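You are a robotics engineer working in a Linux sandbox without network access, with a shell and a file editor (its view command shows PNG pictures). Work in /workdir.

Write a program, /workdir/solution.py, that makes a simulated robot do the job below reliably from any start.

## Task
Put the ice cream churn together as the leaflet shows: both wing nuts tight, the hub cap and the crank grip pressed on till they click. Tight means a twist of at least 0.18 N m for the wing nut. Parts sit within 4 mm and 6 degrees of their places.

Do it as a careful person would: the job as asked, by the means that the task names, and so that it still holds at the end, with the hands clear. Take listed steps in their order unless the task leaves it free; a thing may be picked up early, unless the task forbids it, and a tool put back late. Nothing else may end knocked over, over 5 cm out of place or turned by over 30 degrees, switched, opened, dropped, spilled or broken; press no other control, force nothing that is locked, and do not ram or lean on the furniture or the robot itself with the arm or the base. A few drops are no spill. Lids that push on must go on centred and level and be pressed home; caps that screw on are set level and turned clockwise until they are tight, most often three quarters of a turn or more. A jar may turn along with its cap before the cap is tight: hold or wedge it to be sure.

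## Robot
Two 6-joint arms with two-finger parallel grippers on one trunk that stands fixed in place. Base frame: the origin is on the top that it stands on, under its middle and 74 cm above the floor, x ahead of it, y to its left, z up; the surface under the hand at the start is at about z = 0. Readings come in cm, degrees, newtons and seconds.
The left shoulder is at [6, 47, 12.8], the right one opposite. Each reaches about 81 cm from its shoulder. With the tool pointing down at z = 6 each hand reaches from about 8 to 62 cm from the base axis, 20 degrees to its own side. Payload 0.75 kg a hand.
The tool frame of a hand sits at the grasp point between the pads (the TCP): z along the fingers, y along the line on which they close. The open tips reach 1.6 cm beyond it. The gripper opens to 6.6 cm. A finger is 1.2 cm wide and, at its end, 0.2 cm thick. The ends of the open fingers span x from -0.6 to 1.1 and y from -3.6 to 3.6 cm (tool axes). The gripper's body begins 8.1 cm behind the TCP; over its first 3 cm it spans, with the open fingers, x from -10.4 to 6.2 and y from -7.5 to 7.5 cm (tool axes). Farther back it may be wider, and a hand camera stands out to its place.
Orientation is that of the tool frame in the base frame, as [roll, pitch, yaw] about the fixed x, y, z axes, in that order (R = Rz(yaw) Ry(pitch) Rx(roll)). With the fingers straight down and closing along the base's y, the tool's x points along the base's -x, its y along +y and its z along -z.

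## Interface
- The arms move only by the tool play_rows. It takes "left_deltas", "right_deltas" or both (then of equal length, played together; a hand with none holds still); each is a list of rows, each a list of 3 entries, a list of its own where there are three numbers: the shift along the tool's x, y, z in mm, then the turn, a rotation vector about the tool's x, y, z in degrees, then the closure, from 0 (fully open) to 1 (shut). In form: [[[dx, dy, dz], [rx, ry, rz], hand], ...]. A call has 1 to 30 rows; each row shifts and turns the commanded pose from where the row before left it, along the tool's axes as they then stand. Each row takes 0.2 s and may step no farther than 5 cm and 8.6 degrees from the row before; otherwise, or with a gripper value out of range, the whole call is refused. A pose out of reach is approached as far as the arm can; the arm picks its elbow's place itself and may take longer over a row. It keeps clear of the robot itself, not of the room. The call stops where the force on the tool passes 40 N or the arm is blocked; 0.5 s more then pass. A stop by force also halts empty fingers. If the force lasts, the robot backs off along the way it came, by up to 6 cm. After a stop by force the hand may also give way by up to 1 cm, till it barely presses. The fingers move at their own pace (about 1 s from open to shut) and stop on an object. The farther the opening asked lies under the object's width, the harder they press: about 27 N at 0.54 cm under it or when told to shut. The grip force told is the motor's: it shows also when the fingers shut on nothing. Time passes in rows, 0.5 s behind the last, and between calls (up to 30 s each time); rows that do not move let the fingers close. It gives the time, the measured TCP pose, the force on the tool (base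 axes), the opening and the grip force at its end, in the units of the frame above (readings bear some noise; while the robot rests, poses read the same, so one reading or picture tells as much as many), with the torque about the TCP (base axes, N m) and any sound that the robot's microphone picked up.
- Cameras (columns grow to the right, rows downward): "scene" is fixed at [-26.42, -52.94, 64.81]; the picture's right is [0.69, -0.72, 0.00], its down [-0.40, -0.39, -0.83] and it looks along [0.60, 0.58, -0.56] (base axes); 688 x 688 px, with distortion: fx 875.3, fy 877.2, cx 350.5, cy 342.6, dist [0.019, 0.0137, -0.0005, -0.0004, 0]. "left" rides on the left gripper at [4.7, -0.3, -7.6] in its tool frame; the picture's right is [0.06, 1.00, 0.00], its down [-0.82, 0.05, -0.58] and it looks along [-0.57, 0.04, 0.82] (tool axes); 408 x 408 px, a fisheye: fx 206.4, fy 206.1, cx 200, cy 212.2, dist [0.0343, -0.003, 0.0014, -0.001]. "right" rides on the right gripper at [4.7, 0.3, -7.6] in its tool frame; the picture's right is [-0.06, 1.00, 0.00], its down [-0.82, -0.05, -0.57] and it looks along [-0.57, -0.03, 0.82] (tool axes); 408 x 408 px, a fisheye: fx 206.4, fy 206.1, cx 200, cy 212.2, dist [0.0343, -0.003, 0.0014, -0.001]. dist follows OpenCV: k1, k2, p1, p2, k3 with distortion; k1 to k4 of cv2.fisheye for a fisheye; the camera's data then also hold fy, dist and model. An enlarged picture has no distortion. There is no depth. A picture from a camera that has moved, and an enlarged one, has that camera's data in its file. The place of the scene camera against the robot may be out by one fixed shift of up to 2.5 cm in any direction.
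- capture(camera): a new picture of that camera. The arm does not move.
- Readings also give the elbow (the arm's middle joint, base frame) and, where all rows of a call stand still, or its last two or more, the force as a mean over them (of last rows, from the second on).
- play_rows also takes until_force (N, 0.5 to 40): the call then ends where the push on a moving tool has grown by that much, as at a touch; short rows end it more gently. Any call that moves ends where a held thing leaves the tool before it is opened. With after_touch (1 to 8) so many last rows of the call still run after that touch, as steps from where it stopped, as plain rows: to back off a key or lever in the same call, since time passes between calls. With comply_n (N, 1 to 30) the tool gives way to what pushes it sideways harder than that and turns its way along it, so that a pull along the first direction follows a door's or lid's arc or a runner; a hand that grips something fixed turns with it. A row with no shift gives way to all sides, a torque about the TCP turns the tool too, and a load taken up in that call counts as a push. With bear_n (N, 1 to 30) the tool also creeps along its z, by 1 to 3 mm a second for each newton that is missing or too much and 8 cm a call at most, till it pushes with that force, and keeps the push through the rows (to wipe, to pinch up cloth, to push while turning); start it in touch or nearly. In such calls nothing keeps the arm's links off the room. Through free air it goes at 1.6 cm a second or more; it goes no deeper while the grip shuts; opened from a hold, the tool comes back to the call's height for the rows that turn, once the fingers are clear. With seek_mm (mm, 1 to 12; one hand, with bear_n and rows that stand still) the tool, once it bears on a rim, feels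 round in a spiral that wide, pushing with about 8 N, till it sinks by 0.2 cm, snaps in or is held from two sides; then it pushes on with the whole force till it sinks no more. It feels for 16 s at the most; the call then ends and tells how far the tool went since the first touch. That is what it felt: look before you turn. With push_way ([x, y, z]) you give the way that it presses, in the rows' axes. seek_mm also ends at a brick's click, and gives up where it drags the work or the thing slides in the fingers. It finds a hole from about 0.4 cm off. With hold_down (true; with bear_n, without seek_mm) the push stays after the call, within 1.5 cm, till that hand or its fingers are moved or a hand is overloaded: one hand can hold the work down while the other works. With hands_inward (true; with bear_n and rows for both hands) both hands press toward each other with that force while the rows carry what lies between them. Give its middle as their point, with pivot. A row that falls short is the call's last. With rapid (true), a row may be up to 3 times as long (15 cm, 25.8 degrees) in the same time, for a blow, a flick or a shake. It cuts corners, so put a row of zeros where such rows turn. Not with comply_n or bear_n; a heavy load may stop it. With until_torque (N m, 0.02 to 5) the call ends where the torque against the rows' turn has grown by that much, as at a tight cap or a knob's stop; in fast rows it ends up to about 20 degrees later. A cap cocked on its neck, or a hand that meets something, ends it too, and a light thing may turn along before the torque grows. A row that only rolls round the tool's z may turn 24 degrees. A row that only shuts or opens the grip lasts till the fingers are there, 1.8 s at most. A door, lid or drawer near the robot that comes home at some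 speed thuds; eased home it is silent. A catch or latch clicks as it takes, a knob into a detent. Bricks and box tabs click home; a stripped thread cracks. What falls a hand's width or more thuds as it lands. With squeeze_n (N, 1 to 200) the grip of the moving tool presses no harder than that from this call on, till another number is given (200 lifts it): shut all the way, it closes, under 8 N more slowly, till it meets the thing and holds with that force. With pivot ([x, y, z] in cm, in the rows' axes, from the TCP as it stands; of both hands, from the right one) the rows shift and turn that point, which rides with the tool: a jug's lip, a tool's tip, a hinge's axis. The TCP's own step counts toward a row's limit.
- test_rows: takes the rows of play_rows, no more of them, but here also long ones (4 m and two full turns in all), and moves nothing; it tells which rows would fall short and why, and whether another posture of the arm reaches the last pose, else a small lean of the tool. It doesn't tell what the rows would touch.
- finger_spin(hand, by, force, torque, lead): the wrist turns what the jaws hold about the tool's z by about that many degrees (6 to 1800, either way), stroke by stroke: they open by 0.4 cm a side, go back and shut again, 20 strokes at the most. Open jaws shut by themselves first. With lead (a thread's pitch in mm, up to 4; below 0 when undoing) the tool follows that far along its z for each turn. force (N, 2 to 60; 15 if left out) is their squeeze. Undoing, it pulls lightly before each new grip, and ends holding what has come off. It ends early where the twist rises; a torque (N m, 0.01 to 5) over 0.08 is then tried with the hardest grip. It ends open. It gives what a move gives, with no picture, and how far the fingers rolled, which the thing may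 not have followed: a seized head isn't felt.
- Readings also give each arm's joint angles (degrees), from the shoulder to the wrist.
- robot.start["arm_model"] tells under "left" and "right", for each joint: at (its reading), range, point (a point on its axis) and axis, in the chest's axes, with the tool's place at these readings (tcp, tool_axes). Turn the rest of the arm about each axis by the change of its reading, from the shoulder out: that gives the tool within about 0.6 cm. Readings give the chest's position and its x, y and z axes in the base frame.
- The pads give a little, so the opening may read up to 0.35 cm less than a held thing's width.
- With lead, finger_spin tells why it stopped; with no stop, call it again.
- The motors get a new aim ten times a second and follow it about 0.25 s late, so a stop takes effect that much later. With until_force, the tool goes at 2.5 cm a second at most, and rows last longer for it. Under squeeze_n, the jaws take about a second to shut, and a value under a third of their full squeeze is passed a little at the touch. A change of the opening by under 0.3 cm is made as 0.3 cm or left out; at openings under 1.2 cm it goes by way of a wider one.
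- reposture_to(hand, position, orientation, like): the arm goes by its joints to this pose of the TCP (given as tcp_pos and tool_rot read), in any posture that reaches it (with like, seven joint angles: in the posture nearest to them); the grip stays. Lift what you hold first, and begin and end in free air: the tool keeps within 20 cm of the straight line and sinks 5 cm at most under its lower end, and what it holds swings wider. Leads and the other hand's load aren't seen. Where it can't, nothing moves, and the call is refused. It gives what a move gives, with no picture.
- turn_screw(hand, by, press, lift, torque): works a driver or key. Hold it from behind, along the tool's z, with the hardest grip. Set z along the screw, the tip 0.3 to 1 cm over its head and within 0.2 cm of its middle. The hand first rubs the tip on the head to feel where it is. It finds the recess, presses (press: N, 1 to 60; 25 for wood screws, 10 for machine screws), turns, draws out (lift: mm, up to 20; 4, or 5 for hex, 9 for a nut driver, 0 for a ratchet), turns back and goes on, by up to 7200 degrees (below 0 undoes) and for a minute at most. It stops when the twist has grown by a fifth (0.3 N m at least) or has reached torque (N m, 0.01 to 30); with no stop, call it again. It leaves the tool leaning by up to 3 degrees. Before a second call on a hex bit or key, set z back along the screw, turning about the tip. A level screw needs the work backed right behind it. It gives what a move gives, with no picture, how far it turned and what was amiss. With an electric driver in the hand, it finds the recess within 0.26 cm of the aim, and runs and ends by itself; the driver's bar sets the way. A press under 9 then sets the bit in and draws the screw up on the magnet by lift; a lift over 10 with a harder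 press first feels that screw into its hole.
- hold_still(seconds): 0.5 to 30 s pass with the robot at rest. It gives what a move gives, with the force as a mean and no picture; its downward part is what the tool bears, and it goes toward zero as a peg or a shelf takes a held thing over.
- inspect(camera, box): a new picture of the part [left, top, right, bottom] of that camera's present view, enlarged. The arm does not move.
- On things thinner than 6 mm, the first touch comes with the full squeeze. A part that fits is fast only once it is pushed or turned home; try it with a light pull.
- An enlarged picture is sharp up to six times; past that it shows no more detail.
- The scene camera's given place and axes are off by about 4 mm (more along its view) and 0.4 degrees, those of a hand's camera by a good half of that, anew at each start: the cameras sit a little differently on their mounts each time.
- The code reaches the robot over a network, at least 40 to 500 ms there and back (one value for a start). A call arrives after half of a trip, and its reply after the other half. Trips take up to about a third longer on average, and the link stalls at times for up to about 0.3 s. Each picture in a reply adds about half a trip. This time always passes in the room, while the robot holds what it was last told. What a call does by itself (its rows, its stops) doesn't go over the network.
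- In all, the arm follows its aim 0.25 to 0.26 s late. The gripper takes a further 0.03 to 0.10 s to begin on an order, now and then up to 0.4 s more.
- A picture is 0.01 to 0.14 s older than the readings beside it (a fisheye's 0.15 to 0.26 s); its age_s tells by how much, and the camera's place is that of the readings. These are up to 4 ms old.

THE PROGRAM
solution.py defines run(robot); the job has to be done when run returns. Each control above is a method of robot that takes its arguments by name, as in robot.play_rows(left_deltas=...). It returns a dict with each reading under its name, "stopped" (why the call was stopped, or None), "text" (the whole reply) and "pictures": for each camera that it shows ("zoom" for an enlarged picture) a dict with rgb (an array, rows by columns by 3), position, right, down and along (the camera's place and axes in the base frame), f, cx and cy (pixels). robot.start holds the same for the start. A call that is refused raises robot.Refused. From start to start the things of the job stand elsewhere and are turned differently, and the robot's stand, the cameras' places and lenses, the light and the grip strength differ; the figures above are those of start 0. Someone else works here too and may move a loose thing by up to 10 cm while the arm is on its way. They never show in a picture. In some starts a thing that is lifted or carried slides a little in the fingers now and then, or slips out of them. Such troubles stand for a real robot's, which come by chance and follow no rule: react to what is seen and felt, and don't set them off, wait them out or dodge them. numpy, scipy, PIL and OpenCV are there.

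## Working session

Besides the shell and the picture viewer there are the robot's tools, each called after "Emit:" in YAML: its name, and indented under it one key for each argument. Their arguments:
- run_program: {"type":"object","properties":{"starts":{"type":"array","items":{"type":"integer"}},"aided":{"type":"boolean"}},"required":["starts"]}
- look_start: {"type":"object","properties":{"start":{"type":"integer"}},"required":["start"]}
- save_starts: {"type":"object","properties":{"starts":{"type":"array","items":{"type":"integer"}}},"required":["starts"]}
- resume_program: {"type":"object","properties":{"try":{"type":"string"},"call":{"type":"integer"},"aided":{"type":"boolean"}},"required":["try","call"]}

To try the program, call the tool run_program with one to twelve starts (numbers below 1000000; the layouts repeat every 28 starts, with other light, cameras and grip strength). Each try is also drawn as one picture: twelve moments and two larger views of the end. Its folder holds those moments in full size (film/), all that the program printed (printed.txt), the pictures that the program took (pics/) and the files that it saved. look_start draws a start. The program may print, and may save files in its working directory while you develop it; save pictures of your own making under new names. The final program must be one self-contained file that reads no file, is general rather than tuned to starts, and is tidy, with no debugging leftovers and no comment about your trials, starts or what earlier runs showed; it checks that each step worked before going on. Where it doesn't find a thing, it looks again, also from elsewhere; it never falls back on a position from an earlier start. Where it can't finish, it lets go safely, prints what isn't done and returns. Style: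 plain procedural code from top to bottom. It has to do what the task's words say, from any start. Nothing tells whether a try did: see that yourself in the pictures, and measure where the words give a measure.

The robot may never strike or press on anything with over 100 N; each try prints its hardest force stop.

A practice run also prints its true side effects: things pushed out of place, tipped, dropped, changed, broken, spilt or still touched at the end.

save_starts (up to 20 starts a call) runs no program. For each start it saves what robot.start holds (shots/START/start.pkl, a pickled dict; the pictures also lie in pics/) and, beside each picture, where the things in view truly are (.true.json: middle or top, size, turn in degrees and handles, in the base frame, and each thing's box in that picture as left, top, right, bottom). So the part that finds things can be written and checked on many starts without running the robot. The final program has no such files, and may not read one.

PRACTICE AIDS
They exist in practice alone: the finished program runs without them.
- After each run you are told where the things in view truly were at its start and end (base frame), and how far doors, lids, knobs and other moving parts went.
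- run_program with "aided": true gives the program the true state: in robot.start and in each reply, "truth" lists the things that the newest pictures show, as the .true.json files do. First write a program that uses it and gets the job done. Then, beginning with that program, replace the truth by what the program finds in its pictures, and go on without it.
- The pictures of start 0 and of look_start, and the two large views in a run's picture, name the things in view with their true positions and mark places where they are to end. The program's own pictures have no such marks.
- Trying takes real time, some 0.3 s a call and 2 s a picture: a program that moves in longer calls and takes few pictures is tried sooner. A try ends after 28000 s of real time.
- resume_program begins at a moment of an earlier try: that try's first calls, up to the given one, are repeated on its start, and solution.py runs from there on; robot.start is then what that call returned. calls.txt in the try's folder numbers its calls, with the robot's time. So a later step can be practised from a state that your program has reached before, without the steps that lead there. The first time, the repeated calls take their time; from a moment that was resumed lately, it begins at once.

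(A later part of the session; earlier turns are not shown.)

```bash
cd /workdir; cat parts/e_planning.py parts/f_motion.py
```

```text
# ---------------------------------------------------------------- keeping clear of things

chance = np.random.default_rng(0)


def box_gap(points, box):
    """How far points lie outside a rounded box."""
    x, hx, hy, r, z0, z1 = box
    dx, dy = np.abs(points[..., 0] - x) - hx + r, np.abs(points[..., 1]) - hy + r
    side = np.hypot(np.maximum(dx, 0), np.maximum(dy, 0)) + np.minimum(np.maximum(dx, dy), 0) - r
    end = np.maximum(z0 - points[..., 2], points[..., 2] - z1)
    return np.hypot(np.maximum(side, 0), np.maximum(end, 0)) + np.minimum(np.maximum(side, end), 0)


def skin(name):
    """Balls of no size all over a part's surface."""
    points = []
    for x, hx, hy, r, z0, z1 in BOXES[kind(name)]:
        ring = slab(hx, hy, r, x)
        ring = np.vstack([ring, ring[:1]])
        way = np.r_[0, np.cumsum(norm(np.diff(ring, axis=0)))]
        ring = np.stack([np.interp(np.arange(0, way[-1], 1.3), way, column) for column in ring.T], 1)
        points += [level(ring, z) for z in np.linspace(z0, z1, int((z1 - z0) / 2.5) + 2)]
    return level(np.vstack(points), 0)


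def obstacles(skip=()):
    """Every known obstacle but the table, as a pose and a box."""
    found = [(place_of(name), box) for name in THINGS if name in frames and name not in skip and name != 'leaflet'
             for box in BOXES[kind(name)]]
    found += [(np.eye(4), (0, 5.6, 5.6, 5.6, 0, 9)), (ry(-12.5), (0, 3.2, 3.2, 3.2, 0, 80))]
    for hand in HANDS:
        T = place_of(hand + ' stand') @ shift(SHOULDER[hand] * (1, 1, 0))
        found += [(T @ rz(yaw), (0, 10.2, 4.2, 0, -1, 0.9)) for yaw in (0, 45, 90, 135)]
        found += [(T, (0, 8.8, 8.8, 8.8, 0, 1.8)), (T, (0, 6.5, 6.5, 6.5, 0, 9))]
    if 'leaflet' in frames:
        T = place_of('leaflet')
        found += [(T @ rx(LEAFLET_SLOPE) @ shift(0, 15, 0), (0, 21.3, 15.5, 0, -15, 0.2)), (T @ shift(0, 40, 0), (0, 200, 20, 0, 0, 150))]
    return found


def lost_things():
    """Obstacles where things were last seen."""
    return [(T, box) for name, T in last_places.items() if name not in frames for box in BOXES[kind(name)]]


def clearance(balls, boxes):
    """The least gap between a set of balls (or each of a stack of sets) and the boxes."""
    sets = balls.reshape(-1, *balls.shape[-2:])
    middles = sets[..., :3].mean(1)
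    radii = (norm(sets[..., :3] - middles[:, None]) + sets[..., 3]).max(1)
    gap = np.full(len(sets), 12.0)
    for T, box in boxes:
        near = box_gap(apply(inv(T), middles), box) - radii < gap
        if near.any():
            gap[near] = np.minimum(gap[near], (box_gap(apply(inv(T), sets[near, :, :3]), box) - sets[near, :, 3]).min(1))
    return gap.reshape(balls.shape[:-2])


def height_of(balls):
    return (balls[..., 2] - balls[..., 3]).min(-1)


def joints_for(hand, T):
    """The joint readings at which the tool truly has this pose in the room."""
    q = inverse(hand, inv(place_of(hand + ' stand')) @ T @ inv(frames[hand]['pose']))
    typical = q if q.ndim == 1 else np.array([0, 10, 80, 0, 70, 0])
    return q - joint_error_map(hand, typical) @ arms[hand]['errors'], q


def tool_at(hand, q):
    """Where the tool truly is at these joint readings."""
    errors = joint_error_map(hand, q.reshape(-1, 6).mean(0)) @ arms[hand]['errors']
    return place_of(hand + ' stand') @ forward(hand, q + errors) @ frames[hand]['pose']


def reach_room(hand, T):
    read, true = joints_for(hand, T)
    return np.minimum(joint_room(read), joint_room(true) + 3)


def foot_gap(hand, q, balls):
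    """How far balls on the hand stay from the zone round the arm's foot that the robot keeps it out of."""
    balls = carried(shift(-SHOULDER[hand] * (1, 1, 0)) @ forward(hand, q), balls)
    return (box_gap(balls[..., :3], (-0.7, 11.5, 10.3, 9.0, -5, 9.5)) - balls[..., 3]).min(-1)


def other_hand(hand):
    return HANDS[1 - HANDS.index(hand)]


def held_by(hand):
    return next((name for name in PARTS if name in frames and frames[name]['parent'] == hand), None)


def route(hand, goal, margin=3.0):
    """Joint readings along a clear way to the goal, or None. Near its two ends it may pass things more closely."""
    start, load, other = arms[hand]['joints'], held_by(hand), other_hand(hand)
    bare = hand_balls(arms[hand]['opening'])
    balls = np.vstack([bare, carried(frames[load]['pose'], skin(load))]) if load else bare
    boxes = obstacles(skip=[load]) + lost_things()
    others = np.vstack([arm_balls(other, arms[other]['joints']), carried(place_of(other), hand_balls(FULL_OPENING)[::5])])

    def gaps(q):
        tools = tool_at(hand, q)
        near, far = carried(tools, balls), arm_balls(hand, q)[:, 3:]
        body = np.concatenate([carried(tools, HAND_BALLS), far], 1)
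        apart = (norm(body[:, :, None, :3] - others[:, :3]) - body[:, :, None, 3] - others[:, 3]).min((1, 2))
        gap = np.min([clearance(np.concatenate([near, far], 1), boxes), height_of(near) / 3, apart - 1, foot_gap(hand, q, bare) + 1], 0)
        return gap, tools[:, :3, 3]

    end_gaps, ends = gaps(np.array([start, goal]))
    lifts = sorted(((a, b) for a in np.linspace(0, 1, 6) for b in np.linspace(0, 1, 6)), key=lambda ab: sum(ab) + max(ab))
    for attempt in range(120):
        vias = [q + part * (np.array([q[0], -15, 65, 0, 105, q[5]]) - q) for q, part in zip((start, goal), lifts[attempt % 36])]
        vias = np.clip(vias + chance.normal(0, 10, (2, 6)) * (attempt >= 36), JOINT_LOW, JOINT_HIGH) if attempt else vias
        corners = [start, *vias, goal]
        way = np.vstack([np.linspace(a, b, int(np.abs((b - a) * (1, 1, 0.8, 0.5, 0.4, 0.3)).max() / 2.5) + 2)[1:]
                         for a, b in zip(corners, corners[1:])])
        gap, places = gaps(way)
        needed = np.minimum(margin, (end_gaps - 0.25 + 0.2 * np.maximum(norm(places[:, None] - ends) - 1, 0)).min(1))
        if (gap >= needed).all():
            return corners
    return None


# ---------------------------------------------------------------- choosing grasps

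# For each kind: the width gripped, the height of the pads on it, how far down the fingers it lies,
# and the bearings of the grasps in its frame.
HOLDS = {'can': (5.89, 10.3, 0.4, (0,)), 'dasher': (1.0, 14.0, 0.7, range(0, 90, 15)), 'lid': (2.4, 1.85, 1.1, (0,)),
         'bridge': (3.37, 0.85, 1.1, (0,)), 'bush': (2.68, 1.7, 1.2, (0,)), 'nut': (3.56, 1.4, 1.2, (90,)),
         'crank': (2.37, 0.9, 1.1, (-30, -15, 0, 15, 30, 150, 165, 180, 195, 210)),
         'cap': (1.88, 1.0, 1.1, (0,)), 'grip': (2.6, 2.9, 0.9, (0,))}
PAD_X = 0.35
TILTS = np.array([side + tilt for side in (0, 90, 180, -90) for tilt in (-38, -30, -20, -10, 0, 10, 20, 28, 36, 45)])
BACK_OFF, LIFT, RELAY_COST = 5.0, 4.0, 3.0
# Squat parts right themselves when they are let go at a slant.
SQUAT, DROP_LEAN = ('nut', 'bush', 'cap'), 25


def grasps(name):
    """Tool poses in the part's frame."""
    _, height, depth, bearings = HOLDS[kind(name)]
    bearings, tilts = [a.ravel() for a in np.meshgrid(bearings, TILTS)]
    tools = shift(0, 0, height) @ pointing(bearings, tilts) @ shift(-PAD_X, 0, -depth)
    return tools[clearance(carried(tools, HAND_BALLS), [(np.eye(4), box) for box in BOXES[kind(name)]]) > 0.5]


def equal_frames(name):
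    return rz(np.arange(0, 360, SYMMETRY[kind(name)]))


def levelled(name):
    """The frame in which a part is gripped: its pose, but if it lies on its side, rolled back until its x axis is level.
    A nut keeps some of its roll, so that the fingers meet its wings squarely enough."""
    T, share = place_of(name), 0.4 if kind(name) == 'nut' else 1
    return T @ rz(share * wrap(heading(T[2]) + 90, SYMMETRY[kind(name)])) if on_its_side(T) else T


def wing_down(name):
    """Is it a nut with a wing's tip flat on the table? Only upright fingers that touch the table get hold of that."""
    return kind(name) == 'nut' and apply(place_of(name), [(1.78, 0, 1.4), (-1.78, 0, 1.4)])[:, 2].min() < 0.55


def opening_for(name, slack):
    return min(HOLDS[kind(name)][0] + slack, FULL_OPENING)


def awkwardness(hand, ways, opening, boxes):
    """The cost of each of a stack of short ways of the tool. It is infinite where the arm can't go them."""
    room, q = reach_room(hand, ways).min(1), joints_for(hand, ways)[0]
    body = np.concatenate([carried(ways, HAND_BALLS), arm_balls(hand, q)[..., 3:, :]], -2)
    fingers = finger_points(opening)[::3]
    gap = np.min([clearance(carried(ways, fingers), boxes), clearance(body, boxes), height_of(body),
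                  foot_gap(hand, q, np.vstack([fingers, HAND_BALLS]))], (0, 2))
    steady = np.abs(np.diff(q, axis=1)).max((1, 2)) < 70
    cost = 3 * np.exp(-np.abs(room) / 7) + 4 * np.exp(-np.abs(gap) / 0.8) + np.abs(q[:, 0, 5]) / 300 + np.abs(q[:, 0, 3]) / 150
    return np.where((room > 0) & (gap > 0.1) & steady, cost, np.inf)


def pose_costs(hand, tools, rise, opening, boxes):
    """The cost of each tool pose for gripping, with the ways back along the fingers and straight up."""
    costs = np.full(tools.shape[:-2], np.inf)
    fit = (np.abs(tools[..., 2, 1]) < np.where(tools[..., 2, 3] > 9, 0.5, 0.22)) & (lean(tools) > 122)
    fit[fit] = reach_room(hand, tools[fit]) > 0
    if fit.any():
        tools = tools[fit]
        ways = np.stack([tools, tools @ shift(0, 0, -BACK_OFF / 2), tools @ shift(0, 0, -BACK_OFF),
                         *[shift(0, 0, z) @ tools for z in (rise / 2, rise)]], 1)
        tilt, roll = deg(np.arcsin(-tools[:, 2, :2])).T
        costs[fit] = awkwardness(hand, ways, opening, boxes) + ((tilt - 15) / 50) ** 2 + (roll / 6) ** 2
    return costs


def settled(name, T):
    """The pose in which a part comes to rest when it is let go on the table."""
    up = T[2, :3]
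    tilt = min(RESTING_TILTS[kind(name)], key=lambda tilt: abs(tilt - lean(T)))
    return on_table(name, T @ turn(unit(np.cross((0, 0, 1), up)) * (lean(T) - tilt)))


def table_poses(name, rests, count=10):
    """Poses in which to set a part down, at places well apart with room round them and away from any bump."""
    boxes = obstacles([name]) + [(shift(T[0, 3], T[1, 3], 0), (0, 4, 4, 4, 0, 2)) for T in bumps if T[2, 3] < 6]
    places = np.array([(x, y, 0.0) for x in np.arange(8, 50, 2) for y in np.arange(-28, 50, 2)])
    merit = np.minimum(clearance(level(places + (0, 0, 1), 0)[:, None], boxes), 11) - np.abs(places[:, 1]) / 12
    poses = []
    for _ in range(count):
        place = places[merit.argmax()]
        merit[norm(places - place) < 8] = -np.inf
        poses += [shift(place) @ rz(yaw) @ rest for rest in rests
                  for yaw in np.arange(0, SYMMETRY[kind(name)] if lean(rest) < 1 else 360, 45)]
    return [T for T in poses if clearance(carried(T, skin(name)), boxes) > 2.5]


def plan_move(name, seats, rise, jitter):
    """The first leg of the best way to a seat, by way of the table where the part has to be turned up or handed over.
    Gives the hand, the part's frame, the grasp, and the poses on the table to choose from (None for the seat);
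    or None if there is no way. Jitter in the costs leads to another choice than the last."""
    tools, same, boxes = grasps(name), equal_frames(name), obstacles([name])

    def costs_at(T):
        return np.array([pose_costs(hand, (T @ same)[:, None] @ tools, LIFT, opening_for(name, 1.3), boxes) for hand in HANDS])

    def slant_costs(T):
        return ((180 - lean((T @ same)[:, None] @ tools)) / 10) ** 2

    here = costs_at(levelled(name)) + wing_down(name) * slant_costs(place_of(name))
    here += jitter * chance.random((2, 1, len(tools)))
    onward = np.array([pose_costs(hand, seats[:, None] @ tools, rise, opening_for(name, 1.0), boxes).min(0) for hand in HANDS])
    via, stops, puts, takes = np.full(onward.shape, -1), [], [], []
    upright, *others = RESTS[kind(name)]
    leaning = [on_table(name, rx(DROP_LEAN) @ upright)] if kind(name) in SQUAT and lean(place_of(name)) > 45 else []
    for relays, rests in enumerate(([upright], leaning + others[:1]), 1):
        if (here.min(1) + onward).min() < 3 + relays * (RELAY_COST + 1.5):
            break
        stops += table_poses(name, rests)
        for T in stops[len(puts):]:
            costs = costs_at(T)
            puts.append(costs.min(1))
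            if 1 < lean(T) < 45:
                costs = costs_at(settled(name, T))
            elif on_its_side(T) and kind(name) == 'nut':
                costs = costs + slant_costs(T) + 3
            takes.append(costs.min(1) + lean(T) / 45)
        for _ in range(2 if stops else 0):
            total = np.array(puts) + (np.array(takes) + onward).min((1, 2))[:, None, None] + RELAY_COST
            via = np.where(total.min(0) < onward, total.argmin(0), via)
            onward = np.minimum(total.min(0), onward)
    total = here.min(1) + onward
    h, g = np.unravel_index(total.argmin(), total.shape)
    if not np.isfinite(total[h, g]):
        return None
    return HANDS[h], same[here[h, :, g].argmin()], tools[g], None if via[h, g] < 0 else stops[via[h, g]] @ same


def plan_pinch(name, jitter):
    """A move into the open for a small part that lies where no proper grasp fits: it is pinched whichever way it can be."""
    bearings, tilts = [a.ravel() for a in np.meshgrid(np.arange(0, 360, 15), np.arange(-45, 46, 9))]
    tools = shift(middle_of(name)) @ pointing(bearings, tilts) @ shift(-PAD_X, 0, -1.1)
    costs = np.array([pose_costs(hand, tools, LIFT, opening_for(name, 1.3), obstacles([name])) for hand in HANDS])
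    h, g = np.unravel_index((costs + jitter * chance.random(costs.shape)).argmin(), costs.shape)
    if kind(name) not in SQUAT or not np.isfinite(costs[h, g]):
        forget(name)
        raise Setback('no grasp leads the %s to its place' % name)
    attitudes = [on_table(name, rz(yaw) @ pose(place_of(name))) for yaw in (0, 15, 30)]
    return HANDS[h], np.eye(4), inv(levelled(name)) @ tools[g], np.array(table_poses(name, attitudes))


# ---------------------------------------------------------------- moving the arms

# A joint comes to rest below its command by its sag, and short of it by its friction.
SAG = np.array([0, 1.3, 0.55, 0.2, 0.3, 0])
FRICTION, FRICTION_UNDER_LOAD = np.array([0.12, 0.22, 0.36, 0.1, 0.16, 0.12]), np.array([0, 0.65, 0, 0, 0, 0])
STIFFNESS = rad(np.array([43, 265, 227, 10.4, 37.1, 10.4])) * 100


class Setback(Exception):
    """A step went wrong and has to be tried again."""


# The sounds heard lately, and the push fits that are known to be home.
heard, latched = set(), set()


def listen(reply):
    """Notes the sounds in a reply. A pop is the hub cap, levered off by the crank."""
    sounds = reply['text'].partition('heard:')[2].split('\n')[0]
    if 'snap' in sounds or 'click' in sounds:
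        heard.add('click')
    if 'pop' in sounds:
        latched.discard('cap')
    return reply


def note(reply):
    listen(reply)
    for hand in HANDS:
        arms[hand]['joints'] = inverse(hand, read_pose(reply, hand))
        arms[hand]['opening'] = reply[hand + '_gripper_width']
    return reply


def command_for(hand, q, step, force=(0, 0, 0)):
    """The pose to ask for so that the joints, having come by this step, rest at q and push with this force."""
    load = weight_share(hand, q)
    twists = deg(joint_twists(hand, q))
    torque = (twists[:3].T + np.cross(twists[3:].T, forward(hand, q)[:3, 3])) @ np.asarray(force)
    way = np.clip(step / (0.06, 0.06, 0.08, 0.15, 0.15, 0.2), -1, 1)
    up, down = arms[hand]['lag']
    friction = FRICTION + FRICTION_UNDER_LOAD * np.abs(load) + (up - down) / 2
    return forward(hand, q - SAG * load + (up + down) / 2 + friction * way + torque / STIFFNESS)


def play(robot, hand, rows, **options):
    """Plays rows. A stop that was not asked for is a setback."""
    reply = note(robot.play_rows(**{hand + '_deltas': rows}, **options))
    if reply['stopped']:
        arms[hand]['command'] = read_pose(reply, hand)
        if 'until_torque' not in options:
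            bumps.append(place_of(hand))
            raise Setback(reply['stopped'])
    return reply


def send(robot, hand, commands):
    """Plays rows through the commanded poses. Gives the last reply."""
    arm, rows = arms[hand], []
    for T in commands:
        D = inv(arm['command']) @ T
        count = int(max(norm(D[:3, 3]) / 4.5, norm(turn_of(D)) / 8)) + 1
        for step in between(arm['command'], T, np.arange(1, count + 1) / count):
            D, arm['command'] = inv(arm['command']) @ step, step
            rows.append([(D[:3, 3] * 10).tolist(), turn_of(D).tolist(), arm['closure']])
    for first in range(0, len(rows), 30):
        reply = play(robot, hand, rows[first:first + 30])
    return reply


def follow(robot, hand, way, force=(0, 0, 0)):
    """Takes the joints through a list of readings, and lets them come to rest."""
    steps = np.diff([arms[hand]['joints'], *way], axis=0)
    commands = [command_for(hand, q, step, force) for q, step in zip(way, steps)]
    return send(robot, hand, commands + commands[-1:] * 2)


def go_straight(robot, hand, T, stride=1.5, force=(0, 0, 0)):
    """Moves the tool in a straight line to a pose in the room, by about a stride in each row."""
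    start = place_of(hand)
    count = int(max(norm((T - start)[:3, 3]), norm(turn_of(inv(start) @ T)) / 3) / stride) + 1
    way = [joints_for(hand, step)[0] for step in between(start, T, np.arange(1, count + 1) / count)]
    if min(joint_room(q) for q in way) < -4:
        raise Setback('the %s arm does not reach there' % hand)
    return follow(robot, hand, way, force)


def retreat(robot, hand, step):
    """Moves the tool by a step in the room, or by as much of it as the arm can."""
    way = shift(np.linspace(0, 1, 13)[1:, None] * step) @ place_of(hand)
    count = np.argmin(np.r_[reach_room(hand, way) > -2, False])
    if count and joint_room(arms[hand]['joints']) > -4:
        go_straight(robot, hand, way[count - 1], 1.0)


def miss(hand, T, points=((PAD_X, 0, 1),)):
    """By how much the worst of some points that ride on the tool misses where it would be with the tool at T."""
    return max(apply(place_of(hand), points) - apply(T, points), key=lambda gap: norm(gap[:2]))


def learn_lag(hand, goal, step):
    """Learns from where a move through free air ended how far each joint lags its command."""
    arm = arms[hand]
    if np.abs(goal - arm['joints']).max() > 1.2:
        arm['command'] = command_for(hand, arm['joints'], step)
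    else:
        shares = np.where([step > 0, step < 0], 0.6, 0.15) * (np.abs(step) > 0.04)
        arm['lag'] = np.clip(arm['lag'] + shares * (goal - arm['joints']), -0.8, 0.8)


def step_to(robot, hand, T, stride=1.5):
    goal = joints_for(hand, T)[0]
    step = goal - arms[hand]['joints']
    go_straight(robot, hand, T, stride)
    learn_lag(hand, goal, step)


def settle(robot, hand, T, within=0.1, points=((PAD_X, 0, 1),), tries=6):
    """Brings the tool to T in free air, correcting for the joints' friction until it is there."""
    for _ in range(tries):
        if norm(miss(hand, T, points) * (1, 1, 0.6)) < within and norm(turn_of(inv(place_of(hand)) @ T)) < 1:
            return
        step_to(robot, hand, T)


def travel(robot, hand, goal, margin=3.0):
    """Takes the arm round the obstacles to these joint readings."""
    corners = route(hand, goal, margin) or route(hand, goal, margin / 2)
    if corners is None:
        raise Setback('no clear way for the %s arm' % hand)
    way = []
    for a, b in zip(corners, corners[1:]):
        fine = forward(hand, np.linspace(a, b, 9))
        turning = sum(norm(turn_of(inv(A) @ B)) for A, B in zip(fine, fine[1:]))
        count = int(max(norm(np.diff(fine[:, :3, 3], axis=0)).sum() / 3.3, turning / 6.5)) + 1
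        way += list(np.linspace(a, b, count + 1)[1:])
    arms[hand]['lag'] = arms[hand]['lag'] / 2
    follow(robot, hand, way)
    learn_lag(hand, goal, way[-1] - way[-2])


def roll_by(robot, hand, angle, pace, **options):
    """Turns the last joint alone."""
    count = int(abs(angle) / pace) + 1
    arms[hand]['command'] = arms[hand]['command'] @ rz(angle)
    rows = [[[0, 0, 0], [0, 0, float(angle / count * (k < count))], arms[hand]['closure']] for k in range(min(count + 2, 30))]
    return play(robot, hand, rows, **options)


def set_opening(robot, hand, opening):
    arms[hand]['closure'] = float(np.clip(1 - opening / FULL_OPENING, 0, 1))
    return send(robot, hand, [arms[hand]['command']])


def park(robot, hand):
    """Swings the arm out to its side, clear of the work and of the scene camera's view."""
    goal = np.array([83 if hand == 'left' else -83, -15, 100, 0, 88, 0])
    if np.abs(arms[hand]['joints'] - goal).max() > 10:
        travel(robot, hand, goal, margin=4.0)


def begin_motion(robot):
    latched.clear()
    for hand in HANDS:
        arms[hand].update(lag=np.zeros((2, 6)), closure=0.0)
        arms[hand]['command'] = command_for(hand, arms[hand]['joints'], np.zeros(6))


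# ---------------------------------------------------------------- looking

def shoot(robot, camera, middle=None, radius=None):
    """A picture from a hand or from the scene camera: the whole view, or the part round a point of the room."""
    frame = 'scene' if camera == 'scene' else camera + ' camera'
    lens = frames['scene']['lens'] if camera == 'scene' else arms[camera]['lens']
    if middle is None:
        picture = listen(robot.capture(camera=camera))['pictures'][camera]
    else:
        X, size = apply(inv(place_of(frame)), middle), len(lens['rgb'])
        if not in_view(lens, X):
            return None
        half = np.clip(lens['f'] * radius / norm(X), size / 12, size / 2)
        u = np.clip(pixels(lens, X), half, size - half)
        box = [int(round(v)) for v in (*(u - half), *(u + half))]
        picture = listen(robot.inspect(camera=camera, box=box))['pictures']['zoom']
    if camera == 'scene':
        return dict(picture, camera=frame)
    return dict(picture, camera=frame, joints=inverse(camera, given_pose(picture) @ inv(arms[camera]['given_mount'])))


def grip_point(name):
    """The point between the pads, with the tool's axes, in the frame of a held part."""
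    return inv(frames[name]['pose']) @ shift(PAD_X, 0, 1)


def study(picture, names):
    """Measures the named things in a picture, those whose place is best known first. Where one does not match,
    it may have slid in the fingers, or the hand may be farther off than expected."""
    if picture is None:
        return {}
    camera, scores = picture['camera'], {}
    for hand in HANDS:
        take_joints(hand, picture['joints'] if camera == hand + ' camera' and 'joints' in picture else arms[hand]['joints'])
    names = [name for name in names if name in frames]
    for name in sorted(names, key=lambda name: doubt(name, camera) / shape_of(name)['radius']):
        scores[name] = measure(picture, name)
        if scores[name] is None or scores[name] >= MATCH or camera == 'scene':
            continue
        if frames[name]['parent'] in HANDS:
            scores[name] = measure(picture, name, MATCH + 0.05, (name, (0.4, 0.1, 0.4), (3, 10, 6), grip_point(name)))
        elif name == 'tub':
            scores[name] = measure(picture, name, MATCH + 0.08, (frames[camera]['parent'], 0.6, 1.5, shift(0, 0, -8)))
    return scores


def catch_up(picture, name, moves, *slack):
    """Finds a part anew that has made about one of these moves. Gives how well it then matches, or 0."""
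    saved = snapshot()
    try_moves(picture, name, moves)
    loosen(name, *slack)
    score = study(picture, [name]).get(name) or 0
    say('  caught up', name, score)
    return score if score > MATCH + 0.05 else go_back(saved) or 0


def look(robot, hand, names, middle, radius, scene=True):
    """Measures things with a hand's camera and the scene camera. Gives how well each matched, for the hand if it saw it."""
    if held_by(hand):
        loosen(held_by(hand), (0.08, 0.015, 0.08), (0.5, 1.5, 1), grip_point(held_by(hand)))
    pictures = [shoot(robot, hand), shoot(robot, hand, middle, radius), shoot(robot, 'scene', middle, radius + 2) if scene else None]
    scores = [study(picture, names) for picture in pictures]
    return {name: max(score.get(name) or 0 for score in scores[:2]) or scores[2].get(name) or 0 for name in names}
```

```bash
cd /workdir; cat parts/g_search.py parts/i_job.py
```

```text
# ---------------------------------------------------------------- finding things

CELL, MIDDLE = 0.4, np.array([25.0, 0, 0])
TABLE = np.stack(np.broadcast_arrays(np.arange(0, 80, CELL)[:, None], np.arange(-72, 72, CELL), 0.5), -1)
BALL = unit(np.vstack([level(circle(1, n=8), z) for z in (-0.9, 0, 0.9)])) * 1.05
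LARGE = ('tub', 'block', 'bridge', 'can', 'dasher')
# Bounds on the brightness, redness and yellowness of the small parts, against the table's.
COLOURS = {'lid': ((-0.2, -0.26, -0.38), (1, -0.03, -0.03)), 'bush': ((-2, -0.25, 0.2), (1, 0.4, 2)),
           'nut': ((-1, -0.4, -0.7), (2, -0.04, -0.12)), 'crank': ((-2, 0.05, -0.45), (0.3, 2, 0.5)),
           'cap': ((-3, -0.3, -0.6), (-0.4, 0.03, -0.05)), 'grip': ((-0.6, -0.04, -0.06), (0.3, 0.22, 0.35))}
# Places of the tool from which the hands' cameras between them see all of the table.
STATIONS = (('left', 25, 14), ('right', 26, -22), ('left', 42, 22), ('right', 42, -16), ('left', 30, 50), ('right', 40, -40),
            ('left', 46, 46), ('right', 18, -8), ('left', 18, 26), ('right', 50, -28), ('left', 40, 2), ('right', 32, 2))


def cells_behind(eye, points):
    """The rows and columns of the table's cells that lie behind points, as seen from the eye."""
    shadow = eye + (points - eye) * eye[2] / np.maximum(eye[2] - points[..., 2:], 1)
    return ((shadow - TABLE[0, 0])[..., :2] / CELL).round().astype(np.int32)


def table_in_sight(picture):
    """Which cells of the table lie open to the camera?"""
    camera = picture['camera']
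    covers = [apply(T, np.vstack([level(slab(hx + 0.7, hy + 0.7, r + 0.7, x), z) for z in (z0, z1 + 0.4)]))
              for T, (x, hx, hy, r, z0, z1) in obstacles()]
    for hand in HANDS:
        T = place_of(hand)
        covers += [apply(T, np.vstack(finger_rings(arms[hand]['opening'], side, fat=0.25))) for side in (1, -1)]
        if camera != hand + ' camera':
            balls = np.vstack([carried(T, HAND_BALLS), arm_balls(hand, arms[hand]['joints'])])
            covers += [ball[:3] + BALL * (ball[3] + 0.5) for ball in balls]
    hidden = np.zeros(TABLE.shape[:2], np.uint8)
    for points in covers:
        cv2.fillConvexPoly(hidden, cv2.convexHull(cells_behind(place_of(camera)[:3, 3], points)[:, ::-1].copy()), 1)
    return (hidden == 0) & in_view(picture, apply(inv(place_of(camera)), TABLE))


def on_cells(picture, layer):
    """A layer of the picture, laid out on the table's cells."""
    u = pixels(picture, apply(inv(place_of(picture['camera'])), TABLE)).astype(np.float32)
    return cv2.remap(layer, u, None, cv2.INTER_LINEAR)


def paper_map(picture):
    """The camera's place and, for each cell, whether it looks like paper (1) or like the table (-1)."""
    cells, yellow = table_in_sight(picture), on_cells(picture, np.log(smooth(picture)) @ TONES[:, 2])
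    wood = np.median(yellow[cells & (TABLE[..., 0] < 45) & (np.abs(TABLE[..., 1]) < 45)])
    return place_of(picture['camera'])[:3, 3], np.pad(np.clip((wood - yellow - 0.15) / 0.1, -1, 1) * cells, 1)


def place_leaflet(maps):
    """Finds the foot of the leaflet, which faces the robot, in the paper maps of several pictures."""
    across, up = [a.ravel() for a in np.meshgrid(np.arange(-24.5, 25), np.arange(-3.5, 4))]
    points = np.stack([across, np.where(up > 0, up * np.cos(rad(LEAFLET_SLOPE)), up), np.maximum(up, 0) * np.sin(rad(LEAFLET_SLOPE))], 1)
    inside = (np.abs(across) < 21) & (up > 0)
    places = np.stack(np.meshgrid(np.arange(38, 66, 0.7), np.arange(-35, 45, 1.0), 0), -1).reshape(-1, 3)
    best = -np.inf, None
    for yaw in np.arange(-102, -77, 2):
        votes = 0
        for eye, paper in maps:
            cells = np.clip(cells_behind(eye, places[:, None] + apply(rz(yaw), points)) + 1, 0, np.array(paper.shape) - 1)
            seen = paper[cells[..., 0], cells[..., 1]]
            votes = votes + np.where(inside, seen, -2 * np.maximum(seen, 0)).sum(1)
        best = max(best, (votes.max(), shift(places[votes.argmax()]) @ rz(yaw)), key=lambda pair: pair[0])
    assume('leaflet', None, best[1], 0, 0)


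def spots(picture, apart):
    """Places on the open table, within reach, where edges of several directions meet; the plainest first."""
    cells = table_in_sight(picture) & (np.minimum(*[norm(TABLE - SHOULDER[hand]) for hand in HANDS]) < 70)
    maps = np.array([cv2.GaussianBlur(on_cells(picture, layer) * cells, (0, 0), 0.9 / CELL) for layer in edge_maps(picture, 1)])
    strength = np.sqrt(maps * np.roll(maps, 6, 0)).mean(0) * cells
    found = []
    while strength.max() > 0.16:
        found.append(TABLE.reshape(-1, 3)[strength.argmax()])
        strength[norm(TABLE - found[-1]) < apart] = 0
    return found


def sight(picture, name):
    """The room as the camera saw it, and what may hide the named thing. The picture keeps them once they are asked for."""
    if ('sight', name) not in picture:
        picture['sight', name] = inv(place_of(picture['camera'])), blockers_in(picture['camera'], name)
    return picture['sight', name]


def guesses(picture, name, centre, reach):
    """Tries a thing's outline, however it may rest, at all places within reach of a point. Gives matches and poses.
    A large thing is sought on its side only near where it was lost."""
    shape, view = MESHES[kind(name)], inv(place_of(picture['camera']))
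    scale = picture['f'] / norm(apply(view, centre))
    shrink = int(np.clip(scale * shape['radius'] / 13, 1, 8))
    maps, step = edge_maps(picture, shrink), 1.7 * shrink / scale
    offsets = np.stack(np.meshgrid(*[np.arange(-reach, reach + step, step)] * 2, [0]), -1).reshape(-1, 3)
    found = []
    toppled = name in last_places and norm((last_places[name][:3, 3] - centre)[:2]) < 20
    for rest in RESTS[kind(name)][:1 if name in LARGE and not toppled else None]:
        period = 360 if on_its_side(rest) else SYMMETRY[kind(name)]
        for yaw in np.arange(0, period, min(deg(2 * step / shape['radius']), 15)):
            T = shift(centre * (1, 1, 0)) @ rz(yaw) @ rest
            P, D = outline(picture, shape, view @ T, most=60)
            if len(P) < 6:
                continue
            bins = np.round(heading(edge_pixels(picture, view @ T, P, D)[1]) / 15).astype(int) % 12
            u = (pixels(picture, (apply(view @ T, P) + (offsets @ view[:3, :3].T)[:, None]).astype(np.float32)) + 0.5) / shrink
            inside = ((u > 0) & (u < maps.shape[1])).all(-1)
            u = u.astype(int) * inside[..., None]
            match = np.where(inside, maps[bins, u[..., 1], u[..., 0]], 0.3).mean(1)
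            found.append((match.max(), shift(offsets[match.argmax()]) @ T))
    return found


def colour_fits(picture, name, T):
    """Has the picture the part's colour at this pose?"""
    if kind(name) not in COLOURS:
        return True
    shape, T = MESHES[kind(name)], inv(place_of(picture['camera'])) @ T
    corners = pixels(picture, apply(T, shape['points'])).clip(-2000, 2000).round().astype(np.int32)
    mask = np.zeros(picture['rgb'].shape[:2], np.uint8)
    for face in shape['faces']:
        cv2.fillConvexPoly(mask, corners[face], 1)
    apart, tones = cv2.distanceTransform(1 - mask, cv2.DIST_L2, 3), np.log(smooth(picture)) @ TONES
    colour = np.median(tones[apart == 0], 0) - np.median(tones[(apart > 0) & (apart < 0.6 * np.sqrt(mask.sum()) + 2)], 0)
    return (colour > COLOURS[kind(name)][0]).all() and (colour < COLOURS[kind(name)][1]).all()


def refined(picture, name, T, distrust=0.08):
    """Fits a guess closely. Gives the share of its edges met, less something if it is hidden or upside down, and its pose."""
    shape, (view, blockers) = MESHES[kind(name)], sight(picture, name)
    A = spread(view @ shift(apply(T, shape['middle'])), (0.3, 0.3, 0.7), (2, 2, 5))
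    if on_its_side(T):
        A = np.linalg.cholesky(A @ A.T + np.outer(*[spread(view @ T, 0, 12)[:, 5]] * 2))
    y, _, score = fine_fit(picture, shape, view @ T, A, blockers, np.zeros(6), 3)
    T = twist(A @ y) @ view @ T
    shown = len(outline(picture, shape, T, *blockers, most=400)[0]) / max(len(outline(picture, shape, T, most=400)[0]), 1)
    if not score or (distrust and not in_view(picture, apply(T, shape['middle']))):
        return 0, inv(view) @ T
    return (score + FAINT.get(name, 0) / 2) * min(0.55 + 0.6 * shown, 1) - distrust * (lean(inv(view) @ T) > 110), inv(view) @ T


def best_guess(picture, name, centres, reach):
    """The best of a few unlike guesses, closely fitted."""
    tried = []
    for match, T in sorted((guess for centre in centres for guess in guesses(picture, name, centre, reach)), key=lambda guess: -guess[0]):
        if match > 0.45 and len(tried) < 5 and all(norm((T - U)[:3, 3]) > 2 or norm(turn_of(inv(T) @ U)) > 25 for U in tried):
            tried.append(T)
    fits = sorted((refined(picture, name, T) for T in tried), key=lambda fit: -fit[0])
    return next((fit for fit in fits if fit[0] > MATCH and colour_fits(picture, name, fit[1])), (0, None))


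def recognise(picture, names, centre):
    """Which of the named things lies near this point in an enlarged picture? It is then measured and believed."""
    if picture is None:
        return None
    names = {kind(name): name for name in reversed(names)}.values()
    score, T, name = max((best_guess(picture, name, [centre], 2.5) + (name,) for name in names), key=lambda fit: fit[0])
    say('  recognise', picture['camera'], centre, name, '%.2f' % score); debug_picture(picture, name, T)
    if score < MATCH + 0.09 - FAINT.get(name, 0) / 3:
        return None
    if picture['camera'] == 'scene' and sum(sort == kind(name) and norm(place - T[:3, 3]) < 3 for sort, place in mistakes) > 1:
        return None
    saved = snapshot()
    assume_resting(name, settled(name, T), 3, 10)
    if (measure(picture, name) or 0) < MATCH:
        return go_back(saved)
    return name


def missing(names=('tub', 'block') + PARTS):
    return [name for name in names if name not in frames]


def find_large(robot, camera, picture, name):
    score, T = best_guess(picture, name, spots(picture, 10), 8)
    if score:
        middle = apply(T, MESHES[name]['middle'])
        recognise(shoot(robot, camera, middle, 1.25 * MESHES[name]['radius']), [name], middle)


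def search(robot, camera, near):
    """Looks for the missing things in a camera's view: the large by their outlines, the small spot by spot."""
    picture = shoot(robot, camera)
    study(picture, landmarks())
    for name in missing(LARGE):
        find_large(robot, camera, picture, name)
    for spot in sorted(spots(picture, 3.5), key=lambda spot: norm((spot - near)[:2]))[:18]:
        small = [name for name in missing() if name not in LARGE]
        if small and table_in_sight(picture)[tuple(cells_behind(spot, spot))]:
            recognise(shoot(robot, camera, spot, 5.5), small, spot)


def go_to_station(robot, hand, place, bearing):
    """Takes a hand to a place above the table, to look down from there. It stays where it is if there is no way."""
    park(robot, other_hand(hand))
    set_opening(robot, hand, FULL_OPENING)
    goal = joints_for(hand, shift(*place[:2], 27) @ pointing(bearing, 0))[0]
    if route(hand, goal, 1.5):
        travel(robot, hand, goal)


def find(robot, names, near):
    """Looks for things with the scene camera and then, station by station, with the hands. Gives whether it found them."""
    for hand in HANDS:
        park(robot, hand)
    search(robot, 'scene', near)
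    for hand, x, y in sorted(STATIONS, key=lambda station: norm(station[1:] - near[:2])):
        if missing(names):
            go_to_station(robot, hand, (x, y), heading((x, y, 0) - SHOULDER[hand]) / 2)
            search(robot, hand, near)
    return not missing(names)


def gauge_arm(robot, hand):
    """Learns an arm's errors from two looks at the tub, before it comes close to anything."""
    way = (place_of('tub')[:3, 3] - SHOULDER[hand]) * (1, 1, 0)
    for swing in (0, 60):
        go_to_station(robot, hand, SHOULDER[hand] + unit(way) * min(norm(way) - 2 - swing / 15, 38), heading(way) - swing * np.sign(way[1]))
        study(shoot(robot, hand), ['tub'])
        study(shoot(robot, hand), landmarks())


def survey(robot):
    """Places the cameras, the tub and the leaflet, and then the parts."""
    first = {hand: dict(robot.start['pictures'][hand], camera=hand + ' camera') for hand in HANDS}
    find_large(robot, 'scene', dict(robot.start['pictures']['scene'], camera='scene'), 'tub')
    for hand in HANDS:
        study(first[hand], [hand + ' fingers', 'tub'])
    maps = [paper_map(first[hand]) for hand in HANDS if 'tub' in frames and doubt('tub', hand + ' camera') < 0.5]
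    maps.append(paper_map(dict(robot.start['pictures']['scene'], camera='scene')))
    for hand in HANDS:
        park(robot, hand)
    place_leaflet(maps + [paper_map(shoot(robot, 'scene'))] * 2)
    if 'tub' in frames or find(robot, ['tub'], MIDDLE):
        for hand in HANDS:
            gauge_arm(robot, hand)
        find(robot, PARTS + ('block',), MIDDLE)


# ---------------------------------------------------------------- the job

ATTEMPTS = 12


def over_tub(T):
    return 'tub' in frames and norm((T - place_of('tub'))[:2, 3]) < 13


def draw_back(robot, hand):
    """Takes a hand that is down among things straight up, along its fingers first if it is empty."""
    load = held_by(hand)
    if not load and place_of(hand)[2, 3] < (26 if over_tub(place_of(hand)) else 16):
        set_opening(robot, hand, min(max(arms[hand]['opening'] + 1.0, 3.0), FULL_OPENING))
        retreat(robot, hand, -2.5 * place_of(hand)[:3, 2])
    lowest = height_of(carried(place_of(load), skin(load))) if load else place_of(hand)[2, 3] - 2
    rise = (22 if over_tub(place_of(hand)) else 6) - lowest
    if rise > 1:
        retreat(robot, hand, (0, 0, rise))


def empty_hands(robot):
    """After a setback: lifts the hands clear and sets down what they still hold, at worst just as it hangs."""
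    for hand in HANDS:
        name = held_by(hand)
        if name:
            send(robot, hand, [arms[hand]['command']])
            say('  opening', arms[hand]['opening'])
            if arms[hand]['opening'] < 0.2:
                forget(name)
        draw_back(robot, hand)
        if held_by(hand):
            loosen(name, (0.3, 0.05, 0.3), (2, 8, 4), grip_point(name))
            watch_load(robot, hand, name)
            rests = RESTS[kind(name)] + [on_table(name, rx(DROP_LEAN) @ RESTS[kind(name)][0])] * (kind(name) in SQUAT)
            poses = np.vstack([T @ equal_frames(name) for T in table_poses(name, rests)])
            if not np.isfinite(setting_costs(hand, name, poses, LIFT).min()):
                poses = np.array(table_poses(name, [on_table(name, pose(place_of(name)))]))
            set_down(robot, hand, name, poses)


def churn_pictures(robot, name, point):
    """Pictures of a point on the churn from the scene camera and from two places of the hands, well back from it."""
    def picture_by(camera):
        picture = shoot(robot, camera, point, 5 + MESHES[kind(name)]['radius'])
        return [picture] if picture and sight(picture, name) else []

    for hand in HANDS:
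        park(robot, hand)
    watch_tub(robot)
    options = []
    for hand in HANDS:
        bearings, tilts = [a.ravel() for a in np.meshgrid(heading(point - SHOULDER[hand]) + np.arange(-90, 91, 15), (30, 40, 50))]
        tools = shift(point) @ pointing(bearings, tilts) @ shift(2, 0, -8 - MESHES[kind(name)]['radius'])
        costs = awkwardness(hand, np.stack([tools, tools], 1), FULL_OPENING, obstacles() + lost_things()) + chance.random(len(tools))
        options += [(cost, hand, bearing, T) for cost, bearing, T in zip(costs, bearings, tools) if np.isfinite(cost)]
    pictures = picture_by('scene')
    while options and len(pictures) < 3:
        _, hand, bearing, T = min(options, key=lambda option: option[0])
        options = [option for option in options if abs(wrap(option[2] - bearing)) > 50]
        park(robot, other_hand(hand))
        set_opening(robot, hand, FULL_OPENING)
        travel(robot, hand, joints_for(hand, T)[0])
        look(robot, hand, landmarks(), middle_of('tub'), 10, scene=False)
        pictures += picture_by(hand)
    return hand, pictures


def find_on_churn(robot, name, askew):
    """Looks whether a part that was lost over the tub is on its seat or still where it was; or else askew above its seat."""
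    watch_tub(robot)
    _, base, _, entry, _, _ = SEATS[kind(name)]
    was = inv(place_of('tub')) @ last_places[name]
    seat = min(seats_for(name, base), key=lambda T: norm((T - was)[:3, 3]) + norm(turn_of(inv(T) @ was)) / 100)
    leans = [shift(0, 0, z) @ rz(way) @ rx(tilt) @ rz(-way) for z in np.arange(0, entry + 1) for way in range(0, 360, 30) for tilt in (8, 16, 24)]
    for second in (False, True):
        T = was if second and not askew else seat
        point = apply(place_of('tub') @ T, (0, 0, 0)) * (1, 1, 0) + (0, 0, 23)
        hand, stance, roll = choose_stance(name, point, np.array([[-90], [0], [90]]), FULL_OPENING)
        park(robot, other_hand(hand))
        set_opening(robot, hand, FULL_OPENING)
        travel(robot, hand, joints_for(hand, tip_at(point, stance, roll))[0])
        look(robot, hand, landmarks(), middle_of('tub'), 10)
        assume(name, 'tub', T, (0.15, 0.15, 0.4), 4)
        if askew:
            catch_up(shoot(robot, 'scene' if second else hand, middle_of(name), 3 + MESHES[kind(name)]['radius']), name, leans, 0.8, 5)
            loosen(name, 0.5, 3)
        if shows(robot, hand, name):
            return seated(name) or attach(name, None)
        del frames[name]


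def find_again(robot, name):
    """Looks for a lost part, beginning where it was last seen."""
    was = last_places.get(name, shift(MIDDLE))
    on_churn = over_tub(was) and was[2, 3] > 1.5
    if on_churn:
        find_on_churn(robot, name, askew=False)
    if name not in frames and not find(robot, [name], was[:3, 3]) and on_churn:
        find_on_churn(robot, name, askew=True)
    if name not in frames:
        raise Setback('the %s is nowhere to be seen' % name)


def bring(robot, name, jitter):
    """Brings a part to its seat, by way of the table if need be."""
    _, base, _, height, _, _ = SEATS[kind(name)]
    for _ in range(6):
        plan = plan_move(name, place_of('tub') @ seats_for(name, base), height + 2, jitter)
        hand, same, grasp, stops = plan or plan_pinch(name, jitter)
        say('plan', name, hand, 'tilt %.0f' % deg(np.arctan2(-grasp[2, 0], -grasp[2, 2])), None if stops is None else stops[0][:3, 3])
        take(robot, name, hand, same, grasp, anyhow=not plan)
        if stops is None:
            return put_on(robot, hand, name)
        set_down(robot, hand, name, stops)
    raise Setback('the %s does not get any nearer to its place' % name)


def do_step(robot, name):
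    """Fits one part and makes it fast. After a setback it clears up, looks again and tries anew."""
    heard.clear()
    for attempt in range(ATTEMPTS):
        try:
            if attempt:
                empty_hands(robot)
            if name in BENEATH and BENEATH[name] not in fitted() and not do_step(robot, BENEATH[name]):
                return False
            if name not in frames:
                find_again(robot, name)
            if name not in fitted():
                bring(robot, name, attempt / 2)
                checkpoint(name + ' on')
            if kind(name) == 'nut':
                screw_down(robot, name)
            if name in ('cap', 'grip') and name not in latched:
                press_home(robot, name)
            if name == 'grip':
                if 'cap' not in frames:
                    find_again(robot, 'cap')
                if 'cap' not in fitted():
                    bring(robot, 'cap', attempt / 2)
                if 'cap' not in latched:
                    press_home(robot, 'cap')
                trim_crank(robot)
            checkpoint(name + ' done'); against_truth([name], 'tub')
            return True
        except (Setback, robot.Refused) as trouble:
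            print('Setback with the %s: %s.' % (name, trouble))
    return False


def stand_clear(robot):
    for _ in range(3):
        try:
            empty_hands(robot)
            for hand in HANDS:
                park(robot, hand)
            return
        except (Setback, robot.Refused) as trouble:
            print('Setback in standing clear: %s.' % trouble)


def run(robot):
    begin_belief(robot.start)
    begin_motion(robot)
    try:
        survey(robot)
    except (Setback, robot.Refused) as trouble:
        print('Setback in looking round: %s.' % trouble)
    left = list(PARTS)
    while left and 'tub' in frames and do_step(robot, left[0]):
        left.pop(0)
    stand_clear(robot)
    print('Not done: %s.' % ', '.join(left) if left else 'The churn is together.')
```

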